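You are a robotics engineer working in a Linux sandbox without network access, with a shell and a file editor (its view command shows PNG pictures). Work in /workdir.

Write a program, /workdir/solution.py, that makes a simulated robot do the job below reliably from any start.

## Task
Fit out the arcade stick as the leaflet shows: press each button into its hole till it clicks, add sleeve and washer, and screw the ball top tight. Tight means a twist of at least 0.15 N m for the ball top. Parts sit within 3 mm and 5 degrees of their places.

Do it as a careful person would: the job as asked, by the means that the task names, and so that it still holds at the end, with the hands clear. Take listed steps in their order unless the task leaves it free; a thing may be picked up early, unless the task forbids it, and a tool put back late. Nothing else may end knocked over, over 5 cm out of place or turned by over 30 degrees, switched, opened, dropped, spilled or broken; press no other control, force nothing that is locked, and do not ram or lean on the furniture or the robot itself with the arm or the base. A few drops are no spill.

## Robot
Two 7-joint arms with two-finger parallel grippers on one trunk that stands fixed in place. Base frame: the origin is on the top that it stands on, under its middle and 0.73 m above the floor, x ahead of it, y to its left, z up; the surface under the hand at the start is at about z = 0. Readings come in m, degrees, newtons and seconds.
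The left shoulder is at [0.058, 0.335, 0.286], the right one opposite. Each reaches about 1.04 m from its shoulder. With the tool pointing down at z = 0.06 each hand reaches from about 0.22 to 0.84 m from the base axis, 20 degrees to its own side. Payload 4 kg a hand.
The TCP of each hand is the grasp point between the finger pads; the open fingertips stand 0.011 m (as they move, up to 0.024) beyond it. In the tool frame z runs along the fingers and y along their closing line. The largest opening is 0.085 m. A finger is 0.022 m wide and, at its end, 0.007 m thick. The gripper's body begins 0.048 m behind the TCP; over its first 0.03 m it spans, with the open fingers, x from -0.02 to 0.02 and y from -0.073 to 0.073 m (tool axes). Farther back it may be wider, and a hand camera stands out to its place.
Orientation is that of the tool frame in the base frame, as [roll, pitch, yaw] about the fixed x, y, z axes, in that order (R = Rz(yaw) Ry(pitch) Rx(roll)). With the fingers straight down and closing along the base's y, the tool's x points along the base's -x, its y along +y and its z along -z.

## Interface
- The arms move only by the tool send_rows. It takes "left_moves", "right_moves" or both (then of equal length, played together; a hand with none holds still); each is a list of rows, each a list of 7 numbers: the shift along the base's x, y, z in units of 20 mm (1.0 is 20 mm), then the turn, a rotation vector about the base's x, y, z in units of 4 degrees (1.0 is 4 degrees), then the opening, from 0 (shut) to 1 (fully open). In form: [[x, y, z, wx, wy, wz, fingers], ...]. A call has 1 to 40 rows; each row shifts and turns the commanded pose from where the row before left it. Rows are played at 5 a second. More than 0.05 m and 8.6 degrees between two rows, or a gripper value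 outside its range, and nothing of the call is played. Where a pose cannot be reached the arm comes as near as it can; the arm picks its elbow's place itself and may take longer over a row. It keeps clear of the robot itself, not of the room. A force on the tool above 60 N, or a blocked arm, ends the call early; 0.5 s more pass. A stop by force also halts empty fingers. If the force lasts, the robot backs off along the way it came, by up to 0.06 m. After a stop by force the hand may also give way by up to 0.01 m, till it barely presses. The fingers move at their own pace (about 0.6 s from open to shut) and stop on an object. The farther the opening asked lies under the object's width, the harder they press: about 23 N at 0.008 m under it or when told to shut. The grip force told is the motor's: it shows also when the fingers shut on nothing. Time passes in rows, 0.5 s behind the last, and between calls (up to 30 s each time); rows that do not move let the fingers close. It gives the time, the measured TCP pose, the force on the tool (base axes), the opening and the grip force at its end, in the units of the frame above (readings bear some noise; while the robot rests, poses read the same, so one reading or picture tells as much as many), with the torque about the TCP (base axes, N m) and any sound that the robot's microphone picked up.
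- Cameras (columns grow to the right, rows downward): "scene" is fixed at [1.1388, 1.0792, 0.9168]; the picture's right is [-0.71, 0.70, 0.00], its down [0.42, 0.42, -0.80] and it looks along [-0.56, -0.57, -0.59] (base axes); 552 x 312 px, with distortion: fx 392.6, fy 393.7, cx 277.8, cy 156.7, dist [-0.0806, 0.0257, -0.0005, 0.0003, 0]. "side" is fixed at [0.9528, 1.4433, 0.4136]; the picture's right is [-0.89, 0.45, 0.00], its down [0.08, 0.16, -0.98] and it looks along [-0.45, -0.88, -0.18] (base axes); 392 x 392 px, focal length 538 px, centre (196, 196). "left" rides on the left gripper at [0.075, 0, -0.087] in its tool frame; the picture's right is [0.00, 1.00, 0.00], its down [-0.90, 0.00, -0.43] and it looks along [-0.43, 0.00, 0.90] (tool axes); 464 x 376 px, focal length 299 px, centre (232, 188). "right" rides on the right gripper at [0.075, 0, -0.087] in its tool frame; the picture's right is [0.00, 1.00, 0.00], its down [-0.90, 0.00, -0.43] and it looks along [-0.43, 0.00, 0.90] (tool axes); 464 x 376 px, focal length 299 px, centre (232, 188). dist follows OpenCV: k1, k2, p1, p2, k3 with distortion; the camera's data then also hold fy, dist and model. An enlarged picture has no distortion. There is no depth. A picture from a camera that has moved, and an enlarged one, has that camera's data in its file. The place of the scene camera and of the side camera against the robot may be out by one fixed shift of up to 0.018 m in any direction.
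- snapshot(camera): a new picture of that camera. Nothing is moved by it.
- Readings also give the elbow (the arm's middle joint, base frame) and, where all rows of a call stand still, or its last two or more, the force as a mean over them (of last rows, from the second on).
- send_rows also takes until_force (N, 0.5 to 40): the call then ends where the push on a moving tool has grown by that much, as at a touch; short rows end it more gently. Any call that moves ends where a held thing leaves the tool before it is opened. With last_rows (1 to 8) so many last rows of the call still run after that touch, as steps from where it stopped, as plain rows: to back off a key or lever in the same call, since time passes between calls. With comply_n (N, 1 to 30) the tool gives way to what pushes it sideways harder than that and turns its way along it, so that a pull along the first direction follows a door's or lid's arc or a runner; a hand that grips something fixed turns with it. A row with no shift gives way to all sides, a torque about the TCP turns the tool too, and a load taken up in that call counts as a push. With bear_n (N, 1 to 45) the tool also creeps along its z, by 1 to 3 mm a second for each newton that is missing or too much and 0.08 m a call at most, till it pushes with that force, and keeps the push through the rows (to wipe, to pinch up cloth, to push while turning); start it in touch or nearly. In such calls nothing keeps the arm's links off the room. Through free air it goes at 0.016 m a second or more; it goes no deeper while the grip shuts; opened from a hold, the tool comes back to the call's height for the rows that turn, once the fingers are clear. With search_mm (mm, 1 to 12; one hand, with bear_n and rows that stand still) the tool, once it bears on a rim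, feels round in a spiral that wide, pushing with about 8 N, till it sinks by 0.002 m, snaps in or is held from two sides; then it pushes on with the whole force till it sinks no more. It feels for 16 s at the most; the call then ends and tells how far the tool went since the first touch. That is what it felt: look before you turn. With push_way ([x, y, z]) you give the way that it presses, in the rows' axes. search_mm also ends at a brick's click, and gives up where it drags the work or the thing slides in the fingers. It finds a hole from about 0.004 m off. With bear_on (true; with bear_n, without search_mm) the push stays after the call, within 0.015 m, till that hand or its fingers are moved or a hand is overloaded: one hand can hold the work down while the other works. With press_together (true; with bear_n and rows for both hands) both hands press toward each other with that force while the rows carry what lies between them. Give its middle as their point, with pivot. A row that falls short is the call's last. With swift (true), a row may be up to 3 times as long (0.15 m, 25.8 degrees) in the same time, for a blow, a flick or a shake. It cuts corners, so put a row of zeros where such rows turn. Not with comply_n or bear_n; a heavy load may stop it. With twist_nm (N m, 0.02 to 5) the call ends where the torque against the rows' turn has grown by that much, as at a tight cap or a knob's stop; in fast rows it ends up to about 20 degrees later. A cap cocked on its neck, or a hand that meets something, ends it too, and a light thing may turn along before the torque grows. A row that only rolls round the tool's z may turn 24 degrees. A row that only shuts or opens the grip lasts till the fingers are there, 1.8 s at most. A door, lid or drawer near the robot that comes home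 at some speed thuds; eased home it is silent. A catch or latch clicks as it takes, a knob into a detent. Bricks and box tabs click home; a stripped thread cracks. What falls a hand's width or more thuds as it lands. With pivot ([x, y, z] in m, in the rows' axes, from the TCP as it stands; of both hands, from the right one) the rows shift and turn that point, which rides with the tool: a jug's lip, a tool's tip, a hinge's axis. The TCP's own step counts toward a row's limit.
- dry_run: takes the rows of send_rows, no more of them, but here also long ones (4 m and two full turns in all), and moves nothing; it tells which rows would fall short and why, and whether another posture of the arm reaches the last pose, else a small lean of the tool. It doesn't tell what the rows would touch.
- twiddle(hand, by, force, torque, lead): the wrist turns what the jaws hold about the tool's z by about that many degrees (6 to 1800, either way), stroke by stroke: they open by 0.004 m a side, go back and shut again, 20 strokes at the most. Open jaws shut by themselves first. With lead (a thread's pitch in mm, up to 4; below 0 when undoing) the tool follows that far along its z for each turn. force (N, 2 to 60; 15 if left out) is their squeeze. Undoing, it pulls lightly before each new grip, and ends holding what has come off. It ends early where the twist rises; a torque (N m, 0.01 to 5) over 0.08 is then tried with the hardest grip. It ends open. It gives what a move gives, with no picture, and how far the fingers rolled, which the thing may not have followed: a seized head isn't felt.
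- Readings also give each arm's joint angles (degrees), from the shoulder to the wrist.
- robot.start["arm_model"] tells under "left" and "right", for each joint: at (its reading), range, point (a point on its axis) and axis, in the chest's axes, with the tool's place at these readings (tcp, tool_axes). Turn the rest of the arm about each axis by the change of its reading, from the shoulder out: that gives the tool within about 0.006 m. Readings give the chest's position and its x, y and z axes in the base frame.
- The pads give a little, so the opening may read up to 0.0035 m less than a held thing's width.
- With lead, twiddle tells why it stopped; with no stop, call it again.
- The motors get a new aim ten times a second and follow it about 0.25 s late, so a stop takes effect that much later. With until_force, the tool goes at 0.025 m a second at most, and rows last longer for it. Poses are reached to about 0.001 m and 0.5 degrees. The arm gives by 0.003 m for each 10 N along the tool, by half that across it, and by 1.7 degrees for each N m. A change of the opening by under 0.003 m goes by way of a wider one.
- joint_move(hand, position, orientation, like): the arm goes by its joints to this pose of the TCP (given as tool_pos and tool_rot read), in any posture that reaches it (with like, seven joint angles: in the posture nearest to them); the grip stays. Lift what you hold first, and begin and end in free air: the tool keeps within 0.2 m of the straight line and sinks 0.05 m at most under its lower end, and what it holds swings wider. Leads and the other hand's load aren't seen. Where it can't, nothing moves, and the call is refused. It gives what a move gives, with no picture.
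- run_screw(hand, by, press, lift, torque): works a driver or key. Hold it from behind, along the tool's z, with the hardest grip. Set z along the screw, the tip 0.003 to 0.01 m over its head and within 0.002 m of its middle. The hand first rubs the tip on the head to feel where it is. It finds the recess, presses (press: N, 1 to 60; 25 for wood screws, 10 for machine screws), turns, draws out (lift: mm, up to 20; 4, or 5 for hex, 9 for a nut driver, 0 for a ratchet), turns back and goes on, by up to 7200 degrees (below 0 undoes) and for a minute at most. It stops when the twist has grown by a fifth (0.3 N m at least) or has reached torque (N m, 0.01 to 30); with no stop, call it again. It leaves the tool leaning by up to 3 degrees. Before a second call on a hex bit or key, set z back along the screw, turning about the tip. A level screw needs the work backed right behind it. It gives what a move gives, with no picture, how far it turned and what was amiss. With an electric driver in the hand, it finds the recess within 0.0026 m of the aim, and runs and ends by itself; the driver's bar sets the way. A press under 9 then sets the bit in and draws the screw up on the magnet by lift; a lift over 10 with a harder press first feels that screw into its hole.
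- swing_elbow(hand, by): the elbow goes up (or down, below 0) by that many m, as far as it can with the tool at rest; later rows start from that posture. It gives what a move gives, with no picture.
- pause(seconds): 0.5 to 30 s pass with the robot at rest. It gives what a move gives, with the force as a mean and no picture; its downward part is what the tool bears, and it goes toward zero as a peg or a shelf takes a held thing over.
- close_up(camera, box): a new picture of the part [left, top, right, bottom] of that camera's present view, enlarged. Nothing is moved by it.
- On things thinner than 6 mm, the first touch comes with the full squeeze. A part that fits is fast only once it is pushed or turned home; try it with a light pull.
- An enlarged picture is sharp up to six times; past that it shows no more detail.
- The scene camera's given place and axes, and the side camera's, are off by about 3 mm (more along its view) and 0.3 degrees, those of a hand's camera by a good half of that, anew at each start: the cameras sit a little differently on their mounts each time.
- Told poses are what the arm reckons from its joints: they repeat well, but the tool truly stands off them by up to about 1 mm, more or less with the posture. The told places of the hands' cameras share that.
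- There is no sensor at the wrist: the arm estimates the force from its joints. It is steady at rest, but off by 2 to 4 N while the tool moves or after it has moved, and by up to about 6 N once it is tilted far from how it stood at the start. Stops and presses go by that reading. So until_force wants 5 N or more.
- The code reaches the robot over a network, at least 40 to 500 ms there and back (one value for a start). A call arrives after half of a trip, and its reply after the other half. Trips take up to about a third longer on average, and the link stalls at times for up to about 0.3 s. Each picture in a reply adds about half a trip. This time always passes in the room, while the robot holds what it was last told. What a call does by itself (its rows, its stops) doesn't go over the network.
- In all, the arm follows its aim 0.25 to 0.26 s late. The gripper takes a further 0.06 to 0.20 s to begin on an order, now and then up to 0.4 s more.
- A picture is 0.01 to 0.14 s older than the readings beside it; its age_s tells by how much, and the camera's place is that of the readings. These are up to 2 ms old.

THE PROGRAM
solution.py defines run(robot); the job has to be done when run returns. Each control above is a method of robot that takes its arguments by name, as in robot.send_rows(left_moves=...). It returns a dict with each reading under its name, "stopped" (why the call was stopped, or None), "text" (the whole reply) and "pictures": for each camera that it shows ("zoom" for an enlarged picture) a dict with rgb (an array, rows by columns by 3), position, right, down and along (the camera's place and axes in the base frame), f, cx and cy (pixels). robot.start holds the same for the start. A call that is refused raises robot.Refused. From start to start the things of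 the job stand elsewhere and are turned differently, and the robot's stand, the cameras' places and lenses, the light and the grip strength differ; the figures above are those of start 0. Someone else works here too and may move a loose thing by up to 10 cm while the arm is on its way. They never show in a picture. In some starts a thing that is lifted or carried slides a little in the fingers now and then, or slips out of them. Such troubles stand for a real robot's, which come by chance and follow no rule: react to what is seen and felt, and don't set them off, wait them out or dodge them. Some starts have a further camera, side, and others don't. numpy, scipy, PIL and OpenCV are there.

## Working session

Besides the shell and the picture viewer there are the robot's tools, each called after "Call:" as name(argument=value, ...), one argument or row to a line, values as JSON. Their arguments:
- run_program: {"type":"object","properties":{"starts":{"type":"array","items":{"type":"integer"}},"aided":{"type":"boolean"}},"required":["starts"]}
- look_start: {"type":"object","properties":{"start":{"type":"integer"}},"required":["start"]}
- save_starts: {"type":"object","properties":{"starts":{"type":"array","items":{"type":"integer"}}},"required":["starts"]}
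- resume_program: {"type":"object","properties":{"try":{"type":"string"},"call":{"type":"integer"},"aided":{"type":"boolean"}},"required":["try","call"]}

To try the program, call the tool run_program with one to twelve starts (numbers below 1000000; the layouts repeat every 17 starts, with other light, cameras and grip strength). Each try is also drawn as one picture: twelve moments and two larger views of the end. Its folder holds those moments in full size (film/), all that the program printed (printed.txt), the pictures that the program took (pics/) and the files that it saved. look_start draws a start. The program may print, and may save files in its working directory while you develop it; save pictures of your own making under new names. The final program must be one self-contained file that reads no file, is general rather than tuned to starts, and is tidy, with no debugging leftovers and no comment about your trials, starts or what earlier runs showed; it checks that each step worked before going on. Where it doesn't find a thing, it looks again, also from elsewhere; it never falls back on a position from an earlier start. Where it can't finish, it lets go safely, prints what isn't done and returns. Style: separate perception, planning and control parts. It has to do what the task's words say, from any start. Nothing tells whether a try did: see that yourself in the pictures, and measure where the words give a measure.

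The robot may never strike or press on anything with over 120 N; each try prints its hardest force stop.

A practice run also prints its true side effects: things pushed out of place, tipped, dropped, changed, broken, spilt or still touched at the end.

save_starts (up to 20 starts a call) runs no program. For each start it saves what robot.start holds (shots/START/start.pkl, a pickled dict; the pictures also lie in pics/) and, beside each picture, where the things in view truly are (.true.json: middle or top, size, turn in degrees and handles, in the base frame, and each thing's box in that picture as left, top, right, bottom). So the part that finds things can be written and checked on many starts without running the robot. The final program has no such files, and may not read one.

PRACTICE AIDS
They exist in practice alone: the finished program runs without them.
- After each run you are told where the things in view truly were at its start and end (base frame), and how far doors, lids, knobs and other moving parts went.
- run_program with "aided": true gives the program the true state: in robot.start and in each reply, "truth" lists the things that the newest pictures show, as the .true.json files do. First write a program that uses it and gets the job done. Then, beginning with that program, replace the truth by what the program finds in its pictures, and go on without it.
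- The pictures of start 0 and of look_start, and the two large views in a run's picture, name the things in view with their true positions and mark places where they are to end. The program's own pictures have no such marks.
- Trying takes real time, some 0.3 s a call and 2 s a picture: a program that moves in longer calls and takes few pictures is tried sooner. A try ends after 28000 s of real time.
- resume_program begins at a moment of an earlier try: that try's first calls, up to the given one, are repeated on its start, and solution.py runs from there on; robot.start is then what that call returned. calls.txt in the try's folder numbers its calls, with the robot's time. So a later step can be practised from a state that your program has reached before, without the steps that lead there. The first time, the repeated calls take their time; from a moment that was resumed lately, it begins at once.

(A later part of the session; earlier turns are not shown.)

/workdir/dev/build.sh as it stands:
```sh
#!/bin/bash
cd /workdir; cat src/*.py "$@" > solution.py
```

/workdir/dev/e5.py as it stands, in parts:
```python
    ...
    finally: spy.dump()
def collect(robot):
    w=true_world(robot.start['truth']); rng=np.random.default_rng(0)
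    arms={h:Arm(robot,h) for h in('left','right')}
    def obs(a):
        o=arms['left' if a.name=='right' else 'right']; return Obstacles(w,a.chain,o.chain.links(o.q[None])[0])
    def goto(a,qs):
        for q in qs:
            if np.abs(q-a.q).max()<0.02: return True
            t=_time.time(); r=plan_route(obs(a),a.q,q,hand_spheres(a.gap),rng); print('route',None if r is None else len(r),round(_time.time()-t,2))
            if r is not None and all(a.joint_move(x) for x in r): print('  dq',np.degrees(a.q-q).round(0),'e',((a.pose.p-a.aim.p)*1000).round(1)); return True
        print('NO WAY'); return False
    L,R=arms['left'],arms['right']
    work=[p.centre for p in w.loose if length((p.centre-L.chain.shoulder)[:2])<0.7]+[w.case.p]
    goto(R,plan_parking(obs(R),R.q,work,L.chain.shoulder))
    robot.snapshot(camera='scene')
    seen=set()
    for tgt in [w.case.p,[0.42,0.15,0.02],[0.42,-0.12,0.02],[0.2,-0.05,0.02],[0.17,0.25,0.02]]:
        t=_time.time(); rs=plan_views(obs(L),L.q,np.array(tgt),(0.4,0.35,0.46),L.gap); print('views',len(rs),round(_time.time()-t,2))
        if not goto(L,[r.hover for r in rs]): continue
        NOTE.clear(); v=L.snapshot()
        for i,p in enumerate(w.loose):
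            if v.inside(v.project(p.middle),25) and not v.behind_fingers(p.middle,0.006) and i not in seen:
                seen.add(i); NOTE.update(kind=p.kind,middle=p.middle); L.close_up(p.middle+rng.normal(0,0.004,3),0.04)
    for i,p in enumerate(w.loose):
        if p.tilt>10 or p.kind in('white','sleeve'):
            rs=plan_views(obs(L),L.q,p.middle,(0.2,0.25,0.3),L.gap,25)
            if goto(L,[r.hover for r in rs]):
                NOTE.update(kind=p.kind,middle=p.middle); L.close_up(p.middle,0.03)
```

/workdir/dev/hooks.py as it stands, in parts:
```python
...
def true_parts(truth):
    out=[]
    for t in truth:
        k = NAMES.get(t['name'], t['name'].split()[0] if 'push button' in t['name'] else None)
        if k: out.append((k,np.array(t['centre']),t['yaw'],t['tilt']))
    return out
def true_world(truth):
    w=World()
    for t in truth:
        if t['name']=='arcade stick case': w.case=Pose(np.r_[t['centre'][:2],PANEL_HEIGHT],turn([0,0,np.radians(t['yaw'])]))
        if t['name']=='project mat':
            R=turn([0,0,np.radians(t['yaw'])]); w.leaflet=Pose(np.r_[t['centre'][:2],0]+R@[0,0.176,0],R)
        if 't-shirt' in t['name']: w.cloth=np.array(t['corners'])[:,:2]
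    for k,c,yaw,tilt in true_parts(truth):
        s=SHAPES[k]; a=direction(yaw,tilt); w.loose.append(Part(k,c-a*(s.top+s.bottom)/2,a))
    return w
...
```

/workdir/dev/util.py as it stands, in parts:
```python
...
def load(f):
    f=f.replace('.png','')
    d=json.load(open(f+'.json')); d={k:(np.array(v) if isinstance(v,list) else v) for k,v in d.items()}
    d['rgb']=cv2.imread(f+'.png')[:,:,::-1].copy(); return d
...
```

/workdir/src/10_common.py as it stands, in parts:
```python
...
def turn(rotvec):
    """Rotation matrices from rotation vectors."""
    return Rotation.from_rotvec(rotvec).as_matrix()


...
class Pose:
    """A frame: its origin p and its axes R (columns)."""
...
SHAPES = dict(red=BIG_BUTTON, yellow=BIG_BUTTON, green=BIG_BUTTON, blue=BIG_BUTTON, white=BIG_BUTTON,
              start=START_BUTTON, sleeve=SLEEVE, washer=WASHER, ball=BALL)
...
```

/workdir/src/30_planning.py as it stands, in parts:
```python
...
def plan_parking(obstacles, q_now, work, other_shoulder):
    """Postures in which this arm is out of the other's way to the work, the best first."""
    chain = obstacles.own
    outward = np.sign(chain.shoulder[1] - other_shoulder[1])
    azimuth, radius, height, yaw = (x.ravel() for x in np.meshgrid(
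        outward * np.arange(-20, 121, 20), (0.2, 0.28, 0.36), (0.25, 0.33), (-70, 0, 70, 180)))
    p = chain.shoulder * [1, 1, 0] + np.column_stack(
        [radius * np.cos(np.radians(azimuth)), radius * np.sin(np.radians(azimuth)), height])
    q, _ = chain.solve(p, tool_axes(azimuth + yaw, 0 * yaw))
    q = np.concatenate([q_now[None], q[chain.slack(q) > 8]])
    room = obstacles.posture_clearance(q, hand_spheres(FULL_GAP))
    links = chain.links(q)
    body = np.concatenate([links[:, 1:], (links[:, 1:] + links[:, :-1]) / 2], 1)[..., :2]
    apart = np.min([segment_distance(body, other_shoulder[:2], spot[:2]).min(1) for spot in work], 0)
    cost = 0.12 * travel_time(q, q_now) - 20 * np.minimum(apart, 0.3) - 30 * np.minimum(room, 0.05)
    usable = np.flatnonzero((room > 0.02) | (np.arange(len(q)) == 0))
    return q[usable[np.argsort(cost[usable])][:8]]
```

```bash
cd /workdir && cat dev/base1.py dev/util.py tmp/t1.py && python3 - <<'E'
import json,glob
for s in range(17):
    names=set()
    for f in glob.glob(f'/workdir/shots/{s}/pics/*.true.json'):
        for t in json.load(open(f))['things']: names.add(t['name'])
    print(s,len(names),'mat' if 'project mat' in names else 'NOMAT', [f.split('/')[-1] for f in glob.glob(f'/workdir/shots/{s}/pics/*.png')])
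print(json.dumps(json.load(open('/workdir/shots/0/pics/000_scene.true.json'))['things'][:30])[:5000])
E
```

```text
import numpy as np, cv2, time
from scipy import ndimage as ndi
from scipy.optimize import least_squares
from scipy.spatial.transform import Rotation as Rot
np.set_printoptions(precision=4,suppress=True,linewidth=200)
def Rof(rpy): return Rot.from_euler('xyz',rpy,degrees=True).as_matrix()
def down(yaw,pitch=0.0):
    return Rot.from_euler('z',yaw,degrees=True).as_matrix()@Rot.from_euler('y',-pitch,degrees=True).as_matrix()@np.diag([-1.,1,-1])
def tip(gap): return 0.0242+(np.sqrt(57.15**2-(gap*500-4.9)**2)-56.94)/1000
def lookat(P,yaw,pitch,dist):
    R=down(yaw,pitch); return np.array(P)-R@np.array([-0.4316,0,0.902])*dist-R@[0.075,0,-0.087],R
def thing(L,name,k=0): return [t for t in L['truth'] if t['name']==name][k]
def extra(L):
    std=('t:','left_','right_','chest','left joints','right joints')
    return ' / '.join(l for l in L['text'].split('\n') if not l.startswith(std)).replace('the force on the tool changed by as much as was asked; the commanded pose now lies on the row\'s line, as far along as the tool got','TOUCH')
class Hand:
    def __init__(s,robot,h):
        s.r=robot; s.h=h; s.L=robot.start; s.g=1.0; s.p,s.R=s.pose()
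    def pose(s): return np.array(s.L[s.h+'_tool_pos']),Rof(s.L[s.h+'_tool_rot'])
    def show(s,m=''):
        L=s.L;h=s.h; p,R=s.pose()
        print(m,'t',L['t'],p,'e',((p-s.p)*1000).round(1),'F',L[h+'_ft_force'],'Tz',L[h+'_wrist_torque'][2],'gap',L[h+'_finger_gap'],L[h+'_gripper_force'],'|',extra(L))
    def go(s,p=None,R=None,g=None,step=0.04,rs=8,extra=0,quiet=False,**kw):
        p=s.p if p is None else np.array(p,float); R=s.R if R is None else R
        if g is not None: s.g=g
        d=p-s.p; w=np.degrees(Rot.from_matrix(R@s.R.T).as_rotvec())
        n=int(max(1,np.ceil(np.linalg.norm(d)/step),np.ceil(np.linalg.norm(w)/rs)))
        rows=[list(d/n/0.02)+list(w/n/4)+[s.g]]*n+[[0]*6+[s.g]]*extra
        s.L=s.r.send_rows(**{s.h+'_moves':[[float(x) for x in r] for r in rows]},**kw)
        q,Q=s.pose()
        if 'out of reach' in s.L['text']: s.p,s.R=q,Q
        elif s.L['stopped'] and d@d>0: s.p=s.p+d*((q-s.p)@d)/(d@d); s.R=R
        elif 'bear_n' in kw: s.p,s.R=q,R
        else: s.p,s.R=p,R
        if not quiet or extra_(s.L): s.show('go')
        return s.L
    def call(s,name,**kw):
        s.L=getattr(s.r,name)(**kw); s.show(name); return s.L
    def zoom(s,P,half):
        p,R=s.pose(); d=(np.array(P)-p)@R-[0.075,0,-0.087]; z=d@[-0.4316,0,0.902]
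        u=232+299.4*d[1]/z; v=188+299.4*(d@[-0.902,0,-0.4316])/z; hh=half*376/464
        u=np.clip(u,half,464-half); v=np.clip(v,hh,376-hh)
        s.Z=s.r.close_up(camera=s.h,box=[float(u-half),float(v-hh),float(u+half),float(v+hh)]); return s.Z['pictures']['zoom']
    def snap(s):
        s.Z=s.r.snapshot(camera=s.h); return s.Z['pictures'][s.h]
extra_=extra
def zoomf(robot,name,P,half):
    cam=robot.start['pictures'][name]; d=np.array(P)-cam['position']; z=d@cam['along']
    u=cam['cx']+cam['f']*(d@cam['right'])/z; v=cam['cy']+cam['f']*(d@cam['down'])/z
    H,W=cam['rgb'].shape[:2]; hh=half*H/W
    u=np.clip(u,half,W-half); v=np.clip(v,hh,H-hh)
    return robot.close_up(camera=name,box=[u-half,v-hh,u+half,v+hh])
def tr(L,*names): return [(x['name'][:9],x['centre'],x['yaw'],x['tilt']) for x in L['truth'] if x['name'] in names]
RINGS=np.array([[-82,0,29.6],[-34,70,15.05],[-2,14,17.75],[34,28,17.75],[70,28,17.75],[106,22,17.75],[-2,-25,17.75],[34,-11,17.75],[70,-11,17.75],[106,-17,17.75]])/1000
def proj(c,P,cal):
    M=np.array([c['right'],c['down'],c['along']]); X=(np.asarray(P)-c['position'])@M.T
    X=Rot.from_rotvec(cal[3:6]).apply(X.reshape(-1,3)-cal[:3]).reshape(X.shape)
    return np.stack([c['cx']+c['f']*X[...,0]/X[...,2],c['cy']+c['f']*X[...,1]/X[...,2]],-1)
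def world(pose,xy): return pose[:3]+Rot.from_euler('xyz',pose[3:]).apply(np.c_[xy,np.zeros(len(xy))])
def back(c,cal,pose,uv):
    M=np.array([c['right'],c['down'],c['along']])
    d=np.c_[(uv[:,0]-c['cx'])/c['f'],(uv[:,1]-c['cy'])/c['f'],np.ones(len(uv))]
    d=Rot.from_rotvec(cal[3:6]).inv().apply(d)@M; o=c['position']+cal[:3]@M
    R=Rot.from_euler('xyz',pose[3:]).as_matrix(); d=d@R; o=(o-pose[:3])@R
    return (o-d*(o[2]/d[:,2:]))[:,:2]
def ringfit(cams,pose):
    cal=np.zeros(6); th=np.linspace(0,2*np.pi,48,endpoint=False); rings=RINGS
    for w in [0.005,0.003,0.0012]:
        obs=[]; s=np.linspace(-w,w,41)
        for c in cams:
            g=ndi.gaussian_filter(c['rgb'].astype(np.float32).min(2),0.7); U=[];K=[]
            for k,(x,y,r) in enumerate(rings):
                xy=np.stack([x+(r+s)*np.cos(th)[:,None],y+(r+s)*np.sin(th)[:,None]],-1)
                uv=proj(c,world(pose,xy.reshape(-1,2)),cal).reshape(48,41,2)
                v=ndi.map_coordinates(g,[uv[...,1]-0.5,uv[...,0]-0.5],order=3,cval=0); i=v.argmax(1)
                for a in range(48):
                    o=np.delete(rings,k,0)
                    if (np.abs(np.hypot(*(o[:,:2]-xy[a,20]).T)-o[:,2])).min()<0.003: continue
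                    if 0<i[a]<40 and v[a,i[a]]>1.2*max(v[a,0],v[a,-1]) and v[a,i[a]]>40 and v[a].min()>0: U.append(uv[a,i[a]]);K.append(k)
            obs.append((np.array(U),np.array(K)))
        def res(x):
            return np.concatenate([(np.hypot(*(back(c,x[6:],x[:6],U)-rings[K,:2]).T)-rings[K,2])*1000 for c,(U,K) in zip(cams,obs)]+[x[6:]*[500,500,500,300,300,300]])
        r=least_squares(res,np.r_[pose,cal],loss='soft_l1',f_scale=0.2,x_scale=0.001); pose,cal=r.x[:6],r.x[6:]
    print('case',len(r.fun),np.median(np.abs(r.fun)).round(3),pose[:3],np.degrees(pose[3:]),cal[:3]*1000,np.degrees(cal[3:]))
    return pose,cal
import json,cv2,numpy as np,glob
from scipy.spatial.transform import Rotation as Rot
from scipy import ndimage as ndi
from scipy.optimize import least_squares
np.set_printoptions(precision=4,suppress=True,linewidth=160)
def load(f):
    f=f.replace('.png','')
    d=json.load(open(f+'.json')); d={k:(np.array(v) if isinstance(v,list) else v) for k,v in d.items()}
    d['rgb']=cv2.imread(f+'.png')[:,:,::-1].copy(); return d
def proj(c,P,cal=None):
    M=np.array([c['right'],c['down'],c['along']]); X=(np.asarray(P)-c['position'])@M.T
    if cal is not None: X=Rot.from_rotvec(cal[3:6]).apply(X.reshape(-1,3)-cal[:3]).reshape(X.shape)
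    return np.stack([c['cx']+c['f']*X[...,0]/X[...,2],c['cy']+c['f']*X[...,1]/X[...,2]],-1)
def ray(c,u,v):
    return c['along']+c['right']*(u-c['cx'])/c['f']+c['down']*(v-c['cy'])/c['f']
def tri(obs):
    A=np.zeros((3,3));b=np.zeros(3)
    for c,u,v in obs:
        d=ray(c,u,v); d/=np.linalg.norm(d); M=np.eye(3)-np.outer(d,d); A+=M;b+=M@c['position']
    return np.linalg.solve(A,b)
import sys; sys.path.insert(0,'/workdir/dev')
from fake import *
S=load_solution()
for s in map(int,sys.argv[1:]):
    f=Fake(S,s); t=time.time(); S.collect(f); print('start',s,'sim',f.r['t'],'cpu',time.time()-t, f.r['right_tool_pos'],np.round(f.r['right_joint angles']))
0 12 mat ['000_scene.png', '000_left.png', '000_right.png', '000_side.png']
1 13 mat ['000_scene.png', '000_left.png', '000_right.png', '000_side.png']
2 13 mat ['000_scene.png', '000_left.png', '000_right.png', '000_side.png']
3 12 mat ['000_scene.png', '000_left.png', '000_right.png', '000_side.png']
4 13 mat ['000_scene.png', '000_left.png', '000_right.png', '000_side.png']
5 12 mat ['000_scene.png', '000_left.png', '000_right.png', '000_side.png']
6 13 mat ['000_scene.png', '000_left.png', '000_right.png', '000_side.png']
7 13 mat ['000_scene.png', '000_left.png', '000_right.png', '000_side.png']
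8 12 mat ['000_scene.png', '000_left.png', '000_right.png', '000_side.png']
9 13 mat ['000_scene.png', '000_left.png', '000_right.png', '000_side.png']
10 13 mat ['000_scene.png', '000_left.png', '000_right.png', '000_side.png']
11 13 mat ['000_scene.png', '000_left.png', '000_right.png', '000_side.png']
12 13 mat ['000_scene.png', '000_left.png', '000_right.png', '000_side.png']
13 13 mat ['000_scene.png', '000_left.png', '000_right.png', '000_side.png']
14 11 NOMAT ['000_scene.png', '000_left.png', '000_right.png', '000_side.png']
15 13 mat ['000_scene.png', '000_left.png', '000_right.png', '000_side.png']
16 12 mat ['000_scene.png', '000_left.png', '000_right.png', '000_side.png']
[{"name": "arcade stick case", "centre": [0.559, 0.412, 0.05], "size": [0.29, 0.196, 0.087], "yaw": -121.0, "tilt": 0, "foot_top_z": [0.006, 0.093], "box": [225, 180, 304, 265]}, {"name": "shaft sleeve", "centre": [0.202, 0.105, 0.022], "size": [0.013, 0.013, 0.032], "yaw": -111.0, "tilt": 0, "foot_top_z": [0.006, 0.038], "box": [274, 134, 277, 142]}, {"name": "dust washer", "centre": [0.422, 0.146, 0.016], "size": [0.036, 0.036, 0.002], "yaw": -135.0, "tilt": 0, "foot_top_z": [0.015, 0.017], "box": [236, 164, 246, 170]}, {"name": "small start button", "centre": [0.168, 0.223, 0.022], "size": [0.027, 0.027, 0.032], "yaw": -9.0, "tilt": 0, "foot_top_z": [0.006, 0.038], "box": [299, 142, 306, 152]}, {"name": "red push button", "centre": [0.101, 0.04, 0.016], "size": [0.033, 0.033, 0.032], "yaw": -163.0, "tilt": 0, "foot_top_z": [0.0, 0.032], "box": [278, 120, 285, 128]}, {"name": "yellow push button", "centre": [0.38, 0.052, 0.022], "size": [0.033, 0.033, 0.032], "yaw": 136.0, "tilt": 0, "foot_top_z": [0.006, 0.038], "box": [229, 146, 238, 156]}, {"name": "green push button", "centre": [0.135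, 0.236, 0.016], "size": [0.033, 0.033, 0.032], "yaw": -148.0, "tilt": 85, "foot_top_z": [-0.005, 0.036], "box": [306, 141, 314, 150]}, {"name": "blue push button", "centre": [0.28, 0.249, 0.022], "size": [0.033, 0.033, 0.032], "yaw": 165.0, "tilt": 0, "foot_top_z": [0.006, 0.038], "box": [283, 157, 291, 167]}, {"name": "white push button", "centre": [0.346, 0.228, 0.022], "size": [0.033, 0.033, 0.032], "yaw": -118.0, "tilt": 0, "foot_top_z": [0.006, 0.038], "box": [266, 162, 275, 172]}, {"name": "blue push button", "centre": [0.289, 0.349, 0.022], "size": [0.033, 0.033, 0.032], "yaw": 134.0, "tilt": 0, "foot_top_z": [0.006, 0.038], "box": [301, 170, 310, 180]}, {"name": "red push button", "centre": [0.324, -0.04, 0.022], "size": [0.033, 0.033, 0.032], "yaw": -144.0, "tilt": 0, "foot_top_z": [0.006, 0.038], "box": [226, 131, 234, 140]}, {"name": "yellow push button", "centre": [0.269, 0.132, 0.022], "size": [0.033, 0.033, 0.032], "yaw": -102.0, "tilt": 0, "foot_top_z": [0.006, 0.038], "box": [264, 143, 272, 152]}, {"name": "ball top", "centre": [0.226, 0.035, 0.023], "size": [0.033, 0.033, 0.033], "yaw": 78.0, "tilt": 0, "foot_top_z": [0.006, 0.039], "box": [256, 129, 264, 138]}, {"name": "orange t-shirt", "centre": [0.155, -0.108, 0.032], "corners": [[0.256, -0.07, 0.002], [0.034, -0.088, 0.004], [0.047, -0.143, 0.004], [0.271, -0.158, 0.008]], "top_z": 0.111, "own_corners": [[0.102, -0.167, 0.001], [0.147, -0.11, 0.001], [0.259, -0.143, 0.001], [0.062, -0.092, 0.001]], "lies_open": 0.2, "neck": [0.23, -0.065, 0.005], "box": [222, 97, 273, 131]}, {"name": "project mat", "centre": [0.449, 0.286, 0.008], "size": [0.72, 0.32, 0.015], "yaw": -135.0, "tilt": 0, "foot_top_z": [0.0, 0.015], "box": [199, 134, 313, 278]}]
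```

View /workdir/start0/pics/000_scene.png

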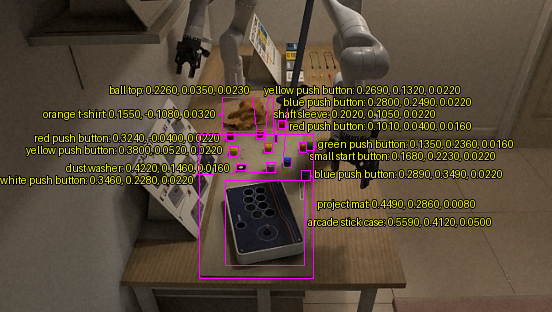

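```bash
cd /workdir && sed -i 's/(0.2, 0.28, 0.36), (0.25, 0.33), (-70/(0.2, 0.28, 0.36), (0.33, 0.38), (-70/' src/30_planning.py && python3 - <<'E'
import json,glob,numpy as np
for s in range(17):
    T={}
    for f in glob.glob(f'/workdir/shots/{s}/pics/*.true.json'):
        for t in json.load(open(f))['things']: T[t['name']]=t
    c=T['arcade stick case']; m=T.get('project mat')
    if m:
        a=np.radians(m['yaw']); R=np.array([[np.cos(a),-np.sin(a)],[np.sin(a),np.cos(a)]])
        print(s,c['centre'],c['yaw'],c['tilt'],m['centre'],m['yaw'],((np.array(c['centre'][:2])-m['centre'][:2])@R).round(3), [k for k in T if 'button' not in k])
    else: print(s,c['centre'],c['yaw'],T.get('dust washer'))
E
dev/build.sh dev/hooks.py dev/e5.py && python3 tmp/t1.py 0 3 10
```

```text
0 [0.559, 0.412, 0.05] -121.0 0 [0.449, 0.286, 0.008] -135.0 [-0.167 -0.011] ['arcade stick case', 'shaft sleeve', 'dust washer', 'ball top', 'orange t-shirt', 'project mat']
1 [0.31, 0.466, 0.05] 55.0 2 [0.365, 0.37, 0.008] -90.0 [-0.096 -0.055] ['arcade stick case', 'shaft sleeve', 'dust washer', 'ball top', 'project mat', 'arcade stick leaflet', 'orange t-shirt']
2 [0.548, 0.412, 0.05] -118.0 0 [0.449, 0.287, 0.008] -135.0 [-0.158 -0.018] ['arcade stick case', 'shaft sleeve', 'dust washer', 'ball top', 'arcade stick leaflet', 'orange t-shirt', 'project mat']
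3 [0.513, 0.343, 0.05] -135.0 0 [0.449, 0.286, 0.008] -135.0 [-0.086  0.005] ['arcade stick case', 'shaft sleeve', 'dust washer', 'ball top', 'orange t-shirt', 'project mat']
4 [0.577, 0.303, 0.05] -130.0 0 [0.449, 0.216, 0.008] -135.0 [-0.152  0.029] ['arcade stick case', 'shaft sleeve', 'dust washer', 'ball top', 'orange t-shirt', 'arcade stick leaflet', 'project mat']
5 [0.54, 0.379, 0.05] 1.0 2 [0.484, 0.251, 0.008] -135.0 [-0.13  -0.051] ['arcade stick case', 'shaft sleeve', 'dust washer', 'ball top', 'orange t-shirt', 'project mat']
6 [0.336, 0.356, 0.05] 101.0 0 [0.365, 0.17, 0.008] -90.0 [-0.186 -0.029] ['arcade stick case', 'shaft sleeve', 'dust washer', 'ball top', 'orange t-shirt', 'arcade stick leaflet', 'project mat']
7 [0.561, 0.286, 0.05] -145.0 0 [0.449, 0.216, 0.008] -135.0 [-0.129  0.03 ] ['arcade stick case', 'shaft sleeve', 'dust washer', 'ball top', 'orange t-shirt', 'project mat', 'arcade stick leaflet']
8 [0.504, 0.362, 0.05] -117.0 2 [0.484, 0.251, 0.008] -135.0 [-0.093 -0.064] ['arcade stick case', 'shaft sleeve', 'dust washer', 'ball top', 'orange t-shirt', 'project mat']
9 [0.514, 0.359, 0.05] -147.0 0 [0.449, 0.216, 0.008] -135.0 [-0.147 -0.055] ['arcade stick case', 'shaft sleeve', 'dust washer', 'ball top', 'orange t-shirt', 'project mat', 'arcade stick leaflet']
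10 [0.302, 0.568, 0.05] 9.0 0 [0.315, 0.42, 0.008] -90.0 [-0.148 -0.013] ['arcade stick case', 'shaft sleeve', 'dust washer', 'ball top', 'orange t-shirt', 'arcade stick leaflet', 'project mat']
11 [0.32, 0.23, 0.05] -7.0 1 [0.365, 0.07, 0.008] -90.0 [-0.16  -0.045] ['arcade stick case', 'shaft sleeve', 'dust washer', 'ball top', 'orange t-shirt', 'arcade stick leaflet', 'project mat']
12 [0.294, 0.284, 0.05] 42.0 2 [0.365, 0.17, 0.008] -90.0 [-0.114 -0.071] ['arcade stick case', 'shaft sleeve', 'dust washer', 'ball top', 'orange t-shirt', 'project mat', 'arcade stick leaflet']
13 [0.444, 0.298, 0.05] -61.0 1 [0.449, 0.216, 0.008] -135.0 [-0.054 -0.062] ['arcade stick case', 'shaft sleeve', 'dust washer', 'ball top', 'orange t-shirt', 'project mat', 'arcade stick leaflet']
14 [0.518, 0.378, 0.05] 176.0 {'name': 'dust washer', 'centre': [0.422, 0.076, 0.016], 'size': [0.036, 0.036, 0.002], 'yaw': -135.0, 'tilt': 0, 'foot_top_z': [0.015, 0.017]}
15 [0.492, 0.324, 0.05] -99.0 2 [0.449, 0.216, 0.008] -135.0 [-0.107 -0.046] ['arcade stick case', 'shaft sleeve', 'dust washer', 'ball top', 'orange t-shirt', 'project mat', 'arcade stick leaflet']
16 [0.613, 0.401, 0.05] 21.0 0 [0.484, 0.251, 0.008] -135.0 [-0.197 -0.015] ['arcade stick case', 'shaft sleeve', 'dust washer', 'ball top', 'orange t-shirt', 'project mat']
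views 6 0.17
route 1 0.01
  dq [ 0.  0.  0.  0.  0.  0. -0.] e [0. 0. 0.]
views 6 0.33
route 1 0.01
  dq [0. 0. 0. 0. 0. 0. 0.] e [0. 0. 0.]
views 6 0.1
route 1 0.01
  dq [0. 0. 0. 0. 0. 0. 0.] e [0. 0. 0.]
views 6 0.22
route 1 0.01
  dq [0. 0. 0. 0. 0. 0. 0.] e [0. 0. 0.]
views 6 0.29
route 1 0.0
  dq [0. 0. 0. 0. 0. 0. 0.] e [0. 0. 0.]
route 1 0.01
  dq [0. 0. 0. 0. 0. 0. 0.] e [0. 0. 0.]
route 1 0.0
  dq [0. 0. 0. 0. 0. 0. 0.] e [0. 0. 0.]
route 1 0.01
  dq [0. 0. 0. 0. 0. 0. 0.] e [0. 0. 0.]
start 0 sim 25.038086656762463 cpu 2.246084690093994 [0.3636, -0.2578, 0.244] [ -62.  -24.  -48.  137.  -48.   42. -136.]
views 6 0.19
route 1 0.01
  dq [ 0.  0.  0.  0.  0.  0. -0.] e [0. 0. 0.]
views 6 0.33
route 1 0.01
  dq [0. 0. 0. 0. 0. 0. 0.] e [0. 0. 0.]
views 6 0.1
route 1 0.01
  dq [ 0.  0.  0.  0.  0.  0. -0.] e [0. 0. 0.]
views 6 0.23
route 1 0.01
  dq [ 0. -0.  0.  0.  0.  0.  0.] e [0. 0. 0.]
views 6 0.3
route 1 0.0
  dq [ 0.  0.  0.  0.  0.  0. -0.] e [0. 0. 0.]
route 1 0.01
  dq [0. 0. 0. 0. 0. 0. 0.] e [0. 0. 0.]
route 1 0.01
  dq [0. 0. 0. 0. 0. 0. 0.] e [0. 0. 0.]
route 1 0.0
  dq [0. 0. 0. 0. 0. 0. 0.] e [0. 0. 0.]
start 3 sim 25.834000420048476 cpu 2.42887544631958 [0.3633, -0.2577, 0.2439] [ -50.  -19.  -43.  137.  -40.   36. -146.]
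route 1 0.01
  dq [0. 0. 0. 0. 0. 0. 0.] e [0. 0. 0.]
views 6 0.2
route 1 0.01
  dq [ 0. -0.  0.  0.  0.  0.  0.] e [0. 0. 0.]
views 6 0.3
route 2 0.22
  dq [0. 0. 0. 0. 0. 0. 0.] e [0. 0. 0.]
views 6 0.09
route 1 0.0
  dq [0. 0. 0. 0. 0. 0. 0.] e [0. 0. 0.]
views 6 0.18
route 1 0.01
  dq [0. 0. 0. 0. 0. 0. 0.] e [0. 0. 0.]
views 6 0.3
route 1 0.01
  dq [0. 0. 0. 0. 0. 0. 0.] e [0. 0. 0.]
route 1 0.01
  dq [0. 0. 0. 0. 0. 0. 0.] e [0. 0. 0.]
route 1 0.01
  dq [0. 0. 0. 0. 0. 0. 0.] e [0. 0. 0.]
route 2 0.09
  dq [0. 0. 0. 0. 0. 0. 0.] e [0. 0. 0.]
start 10 sim 32.63725928125127 cpu 2.607848644256592 [0.3230459060895755, -0.23953796771424762, 0.32999999998925045] [ 19.  -4.   1. 106.   0.  78. 111.]
```

```bash
cd /workdir && python3 - <<'E'
import re
s=open('dev/hooks.py').read()
s=s.replace("""    for k,c,yaw,tilt in true_parts(truth):
        s=SHAPES""","""    if w.leaflet is None:
        t=[t for t in truth if t['name']=='dust washer'][0]; R=turn([0,0,np.radians(t['yaw'])])
        w.leaflet=Pose(np.r_[t['centre'][:2],0]+R@[-0.118,0.176-0.08,0],R)
    for k,c,yaw,tilt in true_parts(truth):
        s=SHAPES""")
open('dev/hooks.py','w').write(s)
import json,glob,numpy as np
for s in range(17):
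    T={}
    for f in glob.glob(f'/workdir/shots/{s}/pics/*.true.json'):
        for t in json.load(open(f))['things']: T[t['name']]=t
    c=T['dust washer']; m=T.get('project mat')
    if m:
        a=np.radians(m['yaw']); R=np.array([[np.cos(a),-np.sin(a)],[np.sin(a),np.cos(a)]])
        print(s,((np.array(c['centre'][:2])-m['centre'][:2])@R).round(3))
E
sed -i "s/^def collect(robot):/def collect(robot):\n    global print\n    import builtins; print=lambda *a,**k: builtins.print(*a,**k) if 'file' in k or 'NO WAY' in a else None/" dev/e5.py; dev/build.sh dev/hooks.py dev/e5.py && python3 tmp/t1.py 14
```

```text
0 [0.118 0.08 ]
1 [0.118 0.08 ]
2 [0.118 0.08 ]
3 [0.118 0.08 ]
4 [0.118 0.08 ]
5 [0.118 0.08 ]
6 [0.118 0.08 ]
7 [0.118 0.08 ]
8 [0.118 0.08 ]
9 [0.118 0.08 ]
10 [0.118 0.08 ]
11 [0.118 0.08 ]
12 [0.118 0.08 ]
13 [0.118 0.08 ]
15 [0.118 0.08 ]
16 [0.118 0.08 ]Traceback (most recent call last):
  File "/workdir/tmp/t1.py", line 5, in <module>
    f=Fake(S,s); t=time.time(); S.collect(f); print('start',s,'sim',f.r['t'],'cpu',time.time()-t, f.r['right_tool_pos'],np.round(f.r['right_joint angles']))
                                ~~~~~~~~~^^^
  File "/workdir/solution.py", line 874, in collect
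    if not goto(L,[r.hover for r in rs]): continue
           ~~~~^^^^^^^^^^^^^^^^^^^^^^^^^
  File "/workdir/solution.py", line 865, in goto
    if r is not None and all(a.joint_move(x) for x in r): print('  dq',np.degrees(a.q-q).round(0),'e',((a.pose.p-a.aim.p)*1000).round(1)); return True
                                                          ~~~~~^^^^^^^^^^^^^^^^^^^^^^^^^^^^^^^^^^^^^^^^^^^^^^^^^^^^^^^^^^^^^^^^^^^^^^^^^^
  File "/workdir/solution.py", line 856, in <lambda>
    import builtins; print=lambda *a,**k: builtins.print(*a,**k) if 'file' in k or 'NO WAY' in a else None
                                                                                   ^^^^^^^^^^^^^
ValueError: The truth value of an array with more than one element is ambiguous. Use a.any() or a.all()
```

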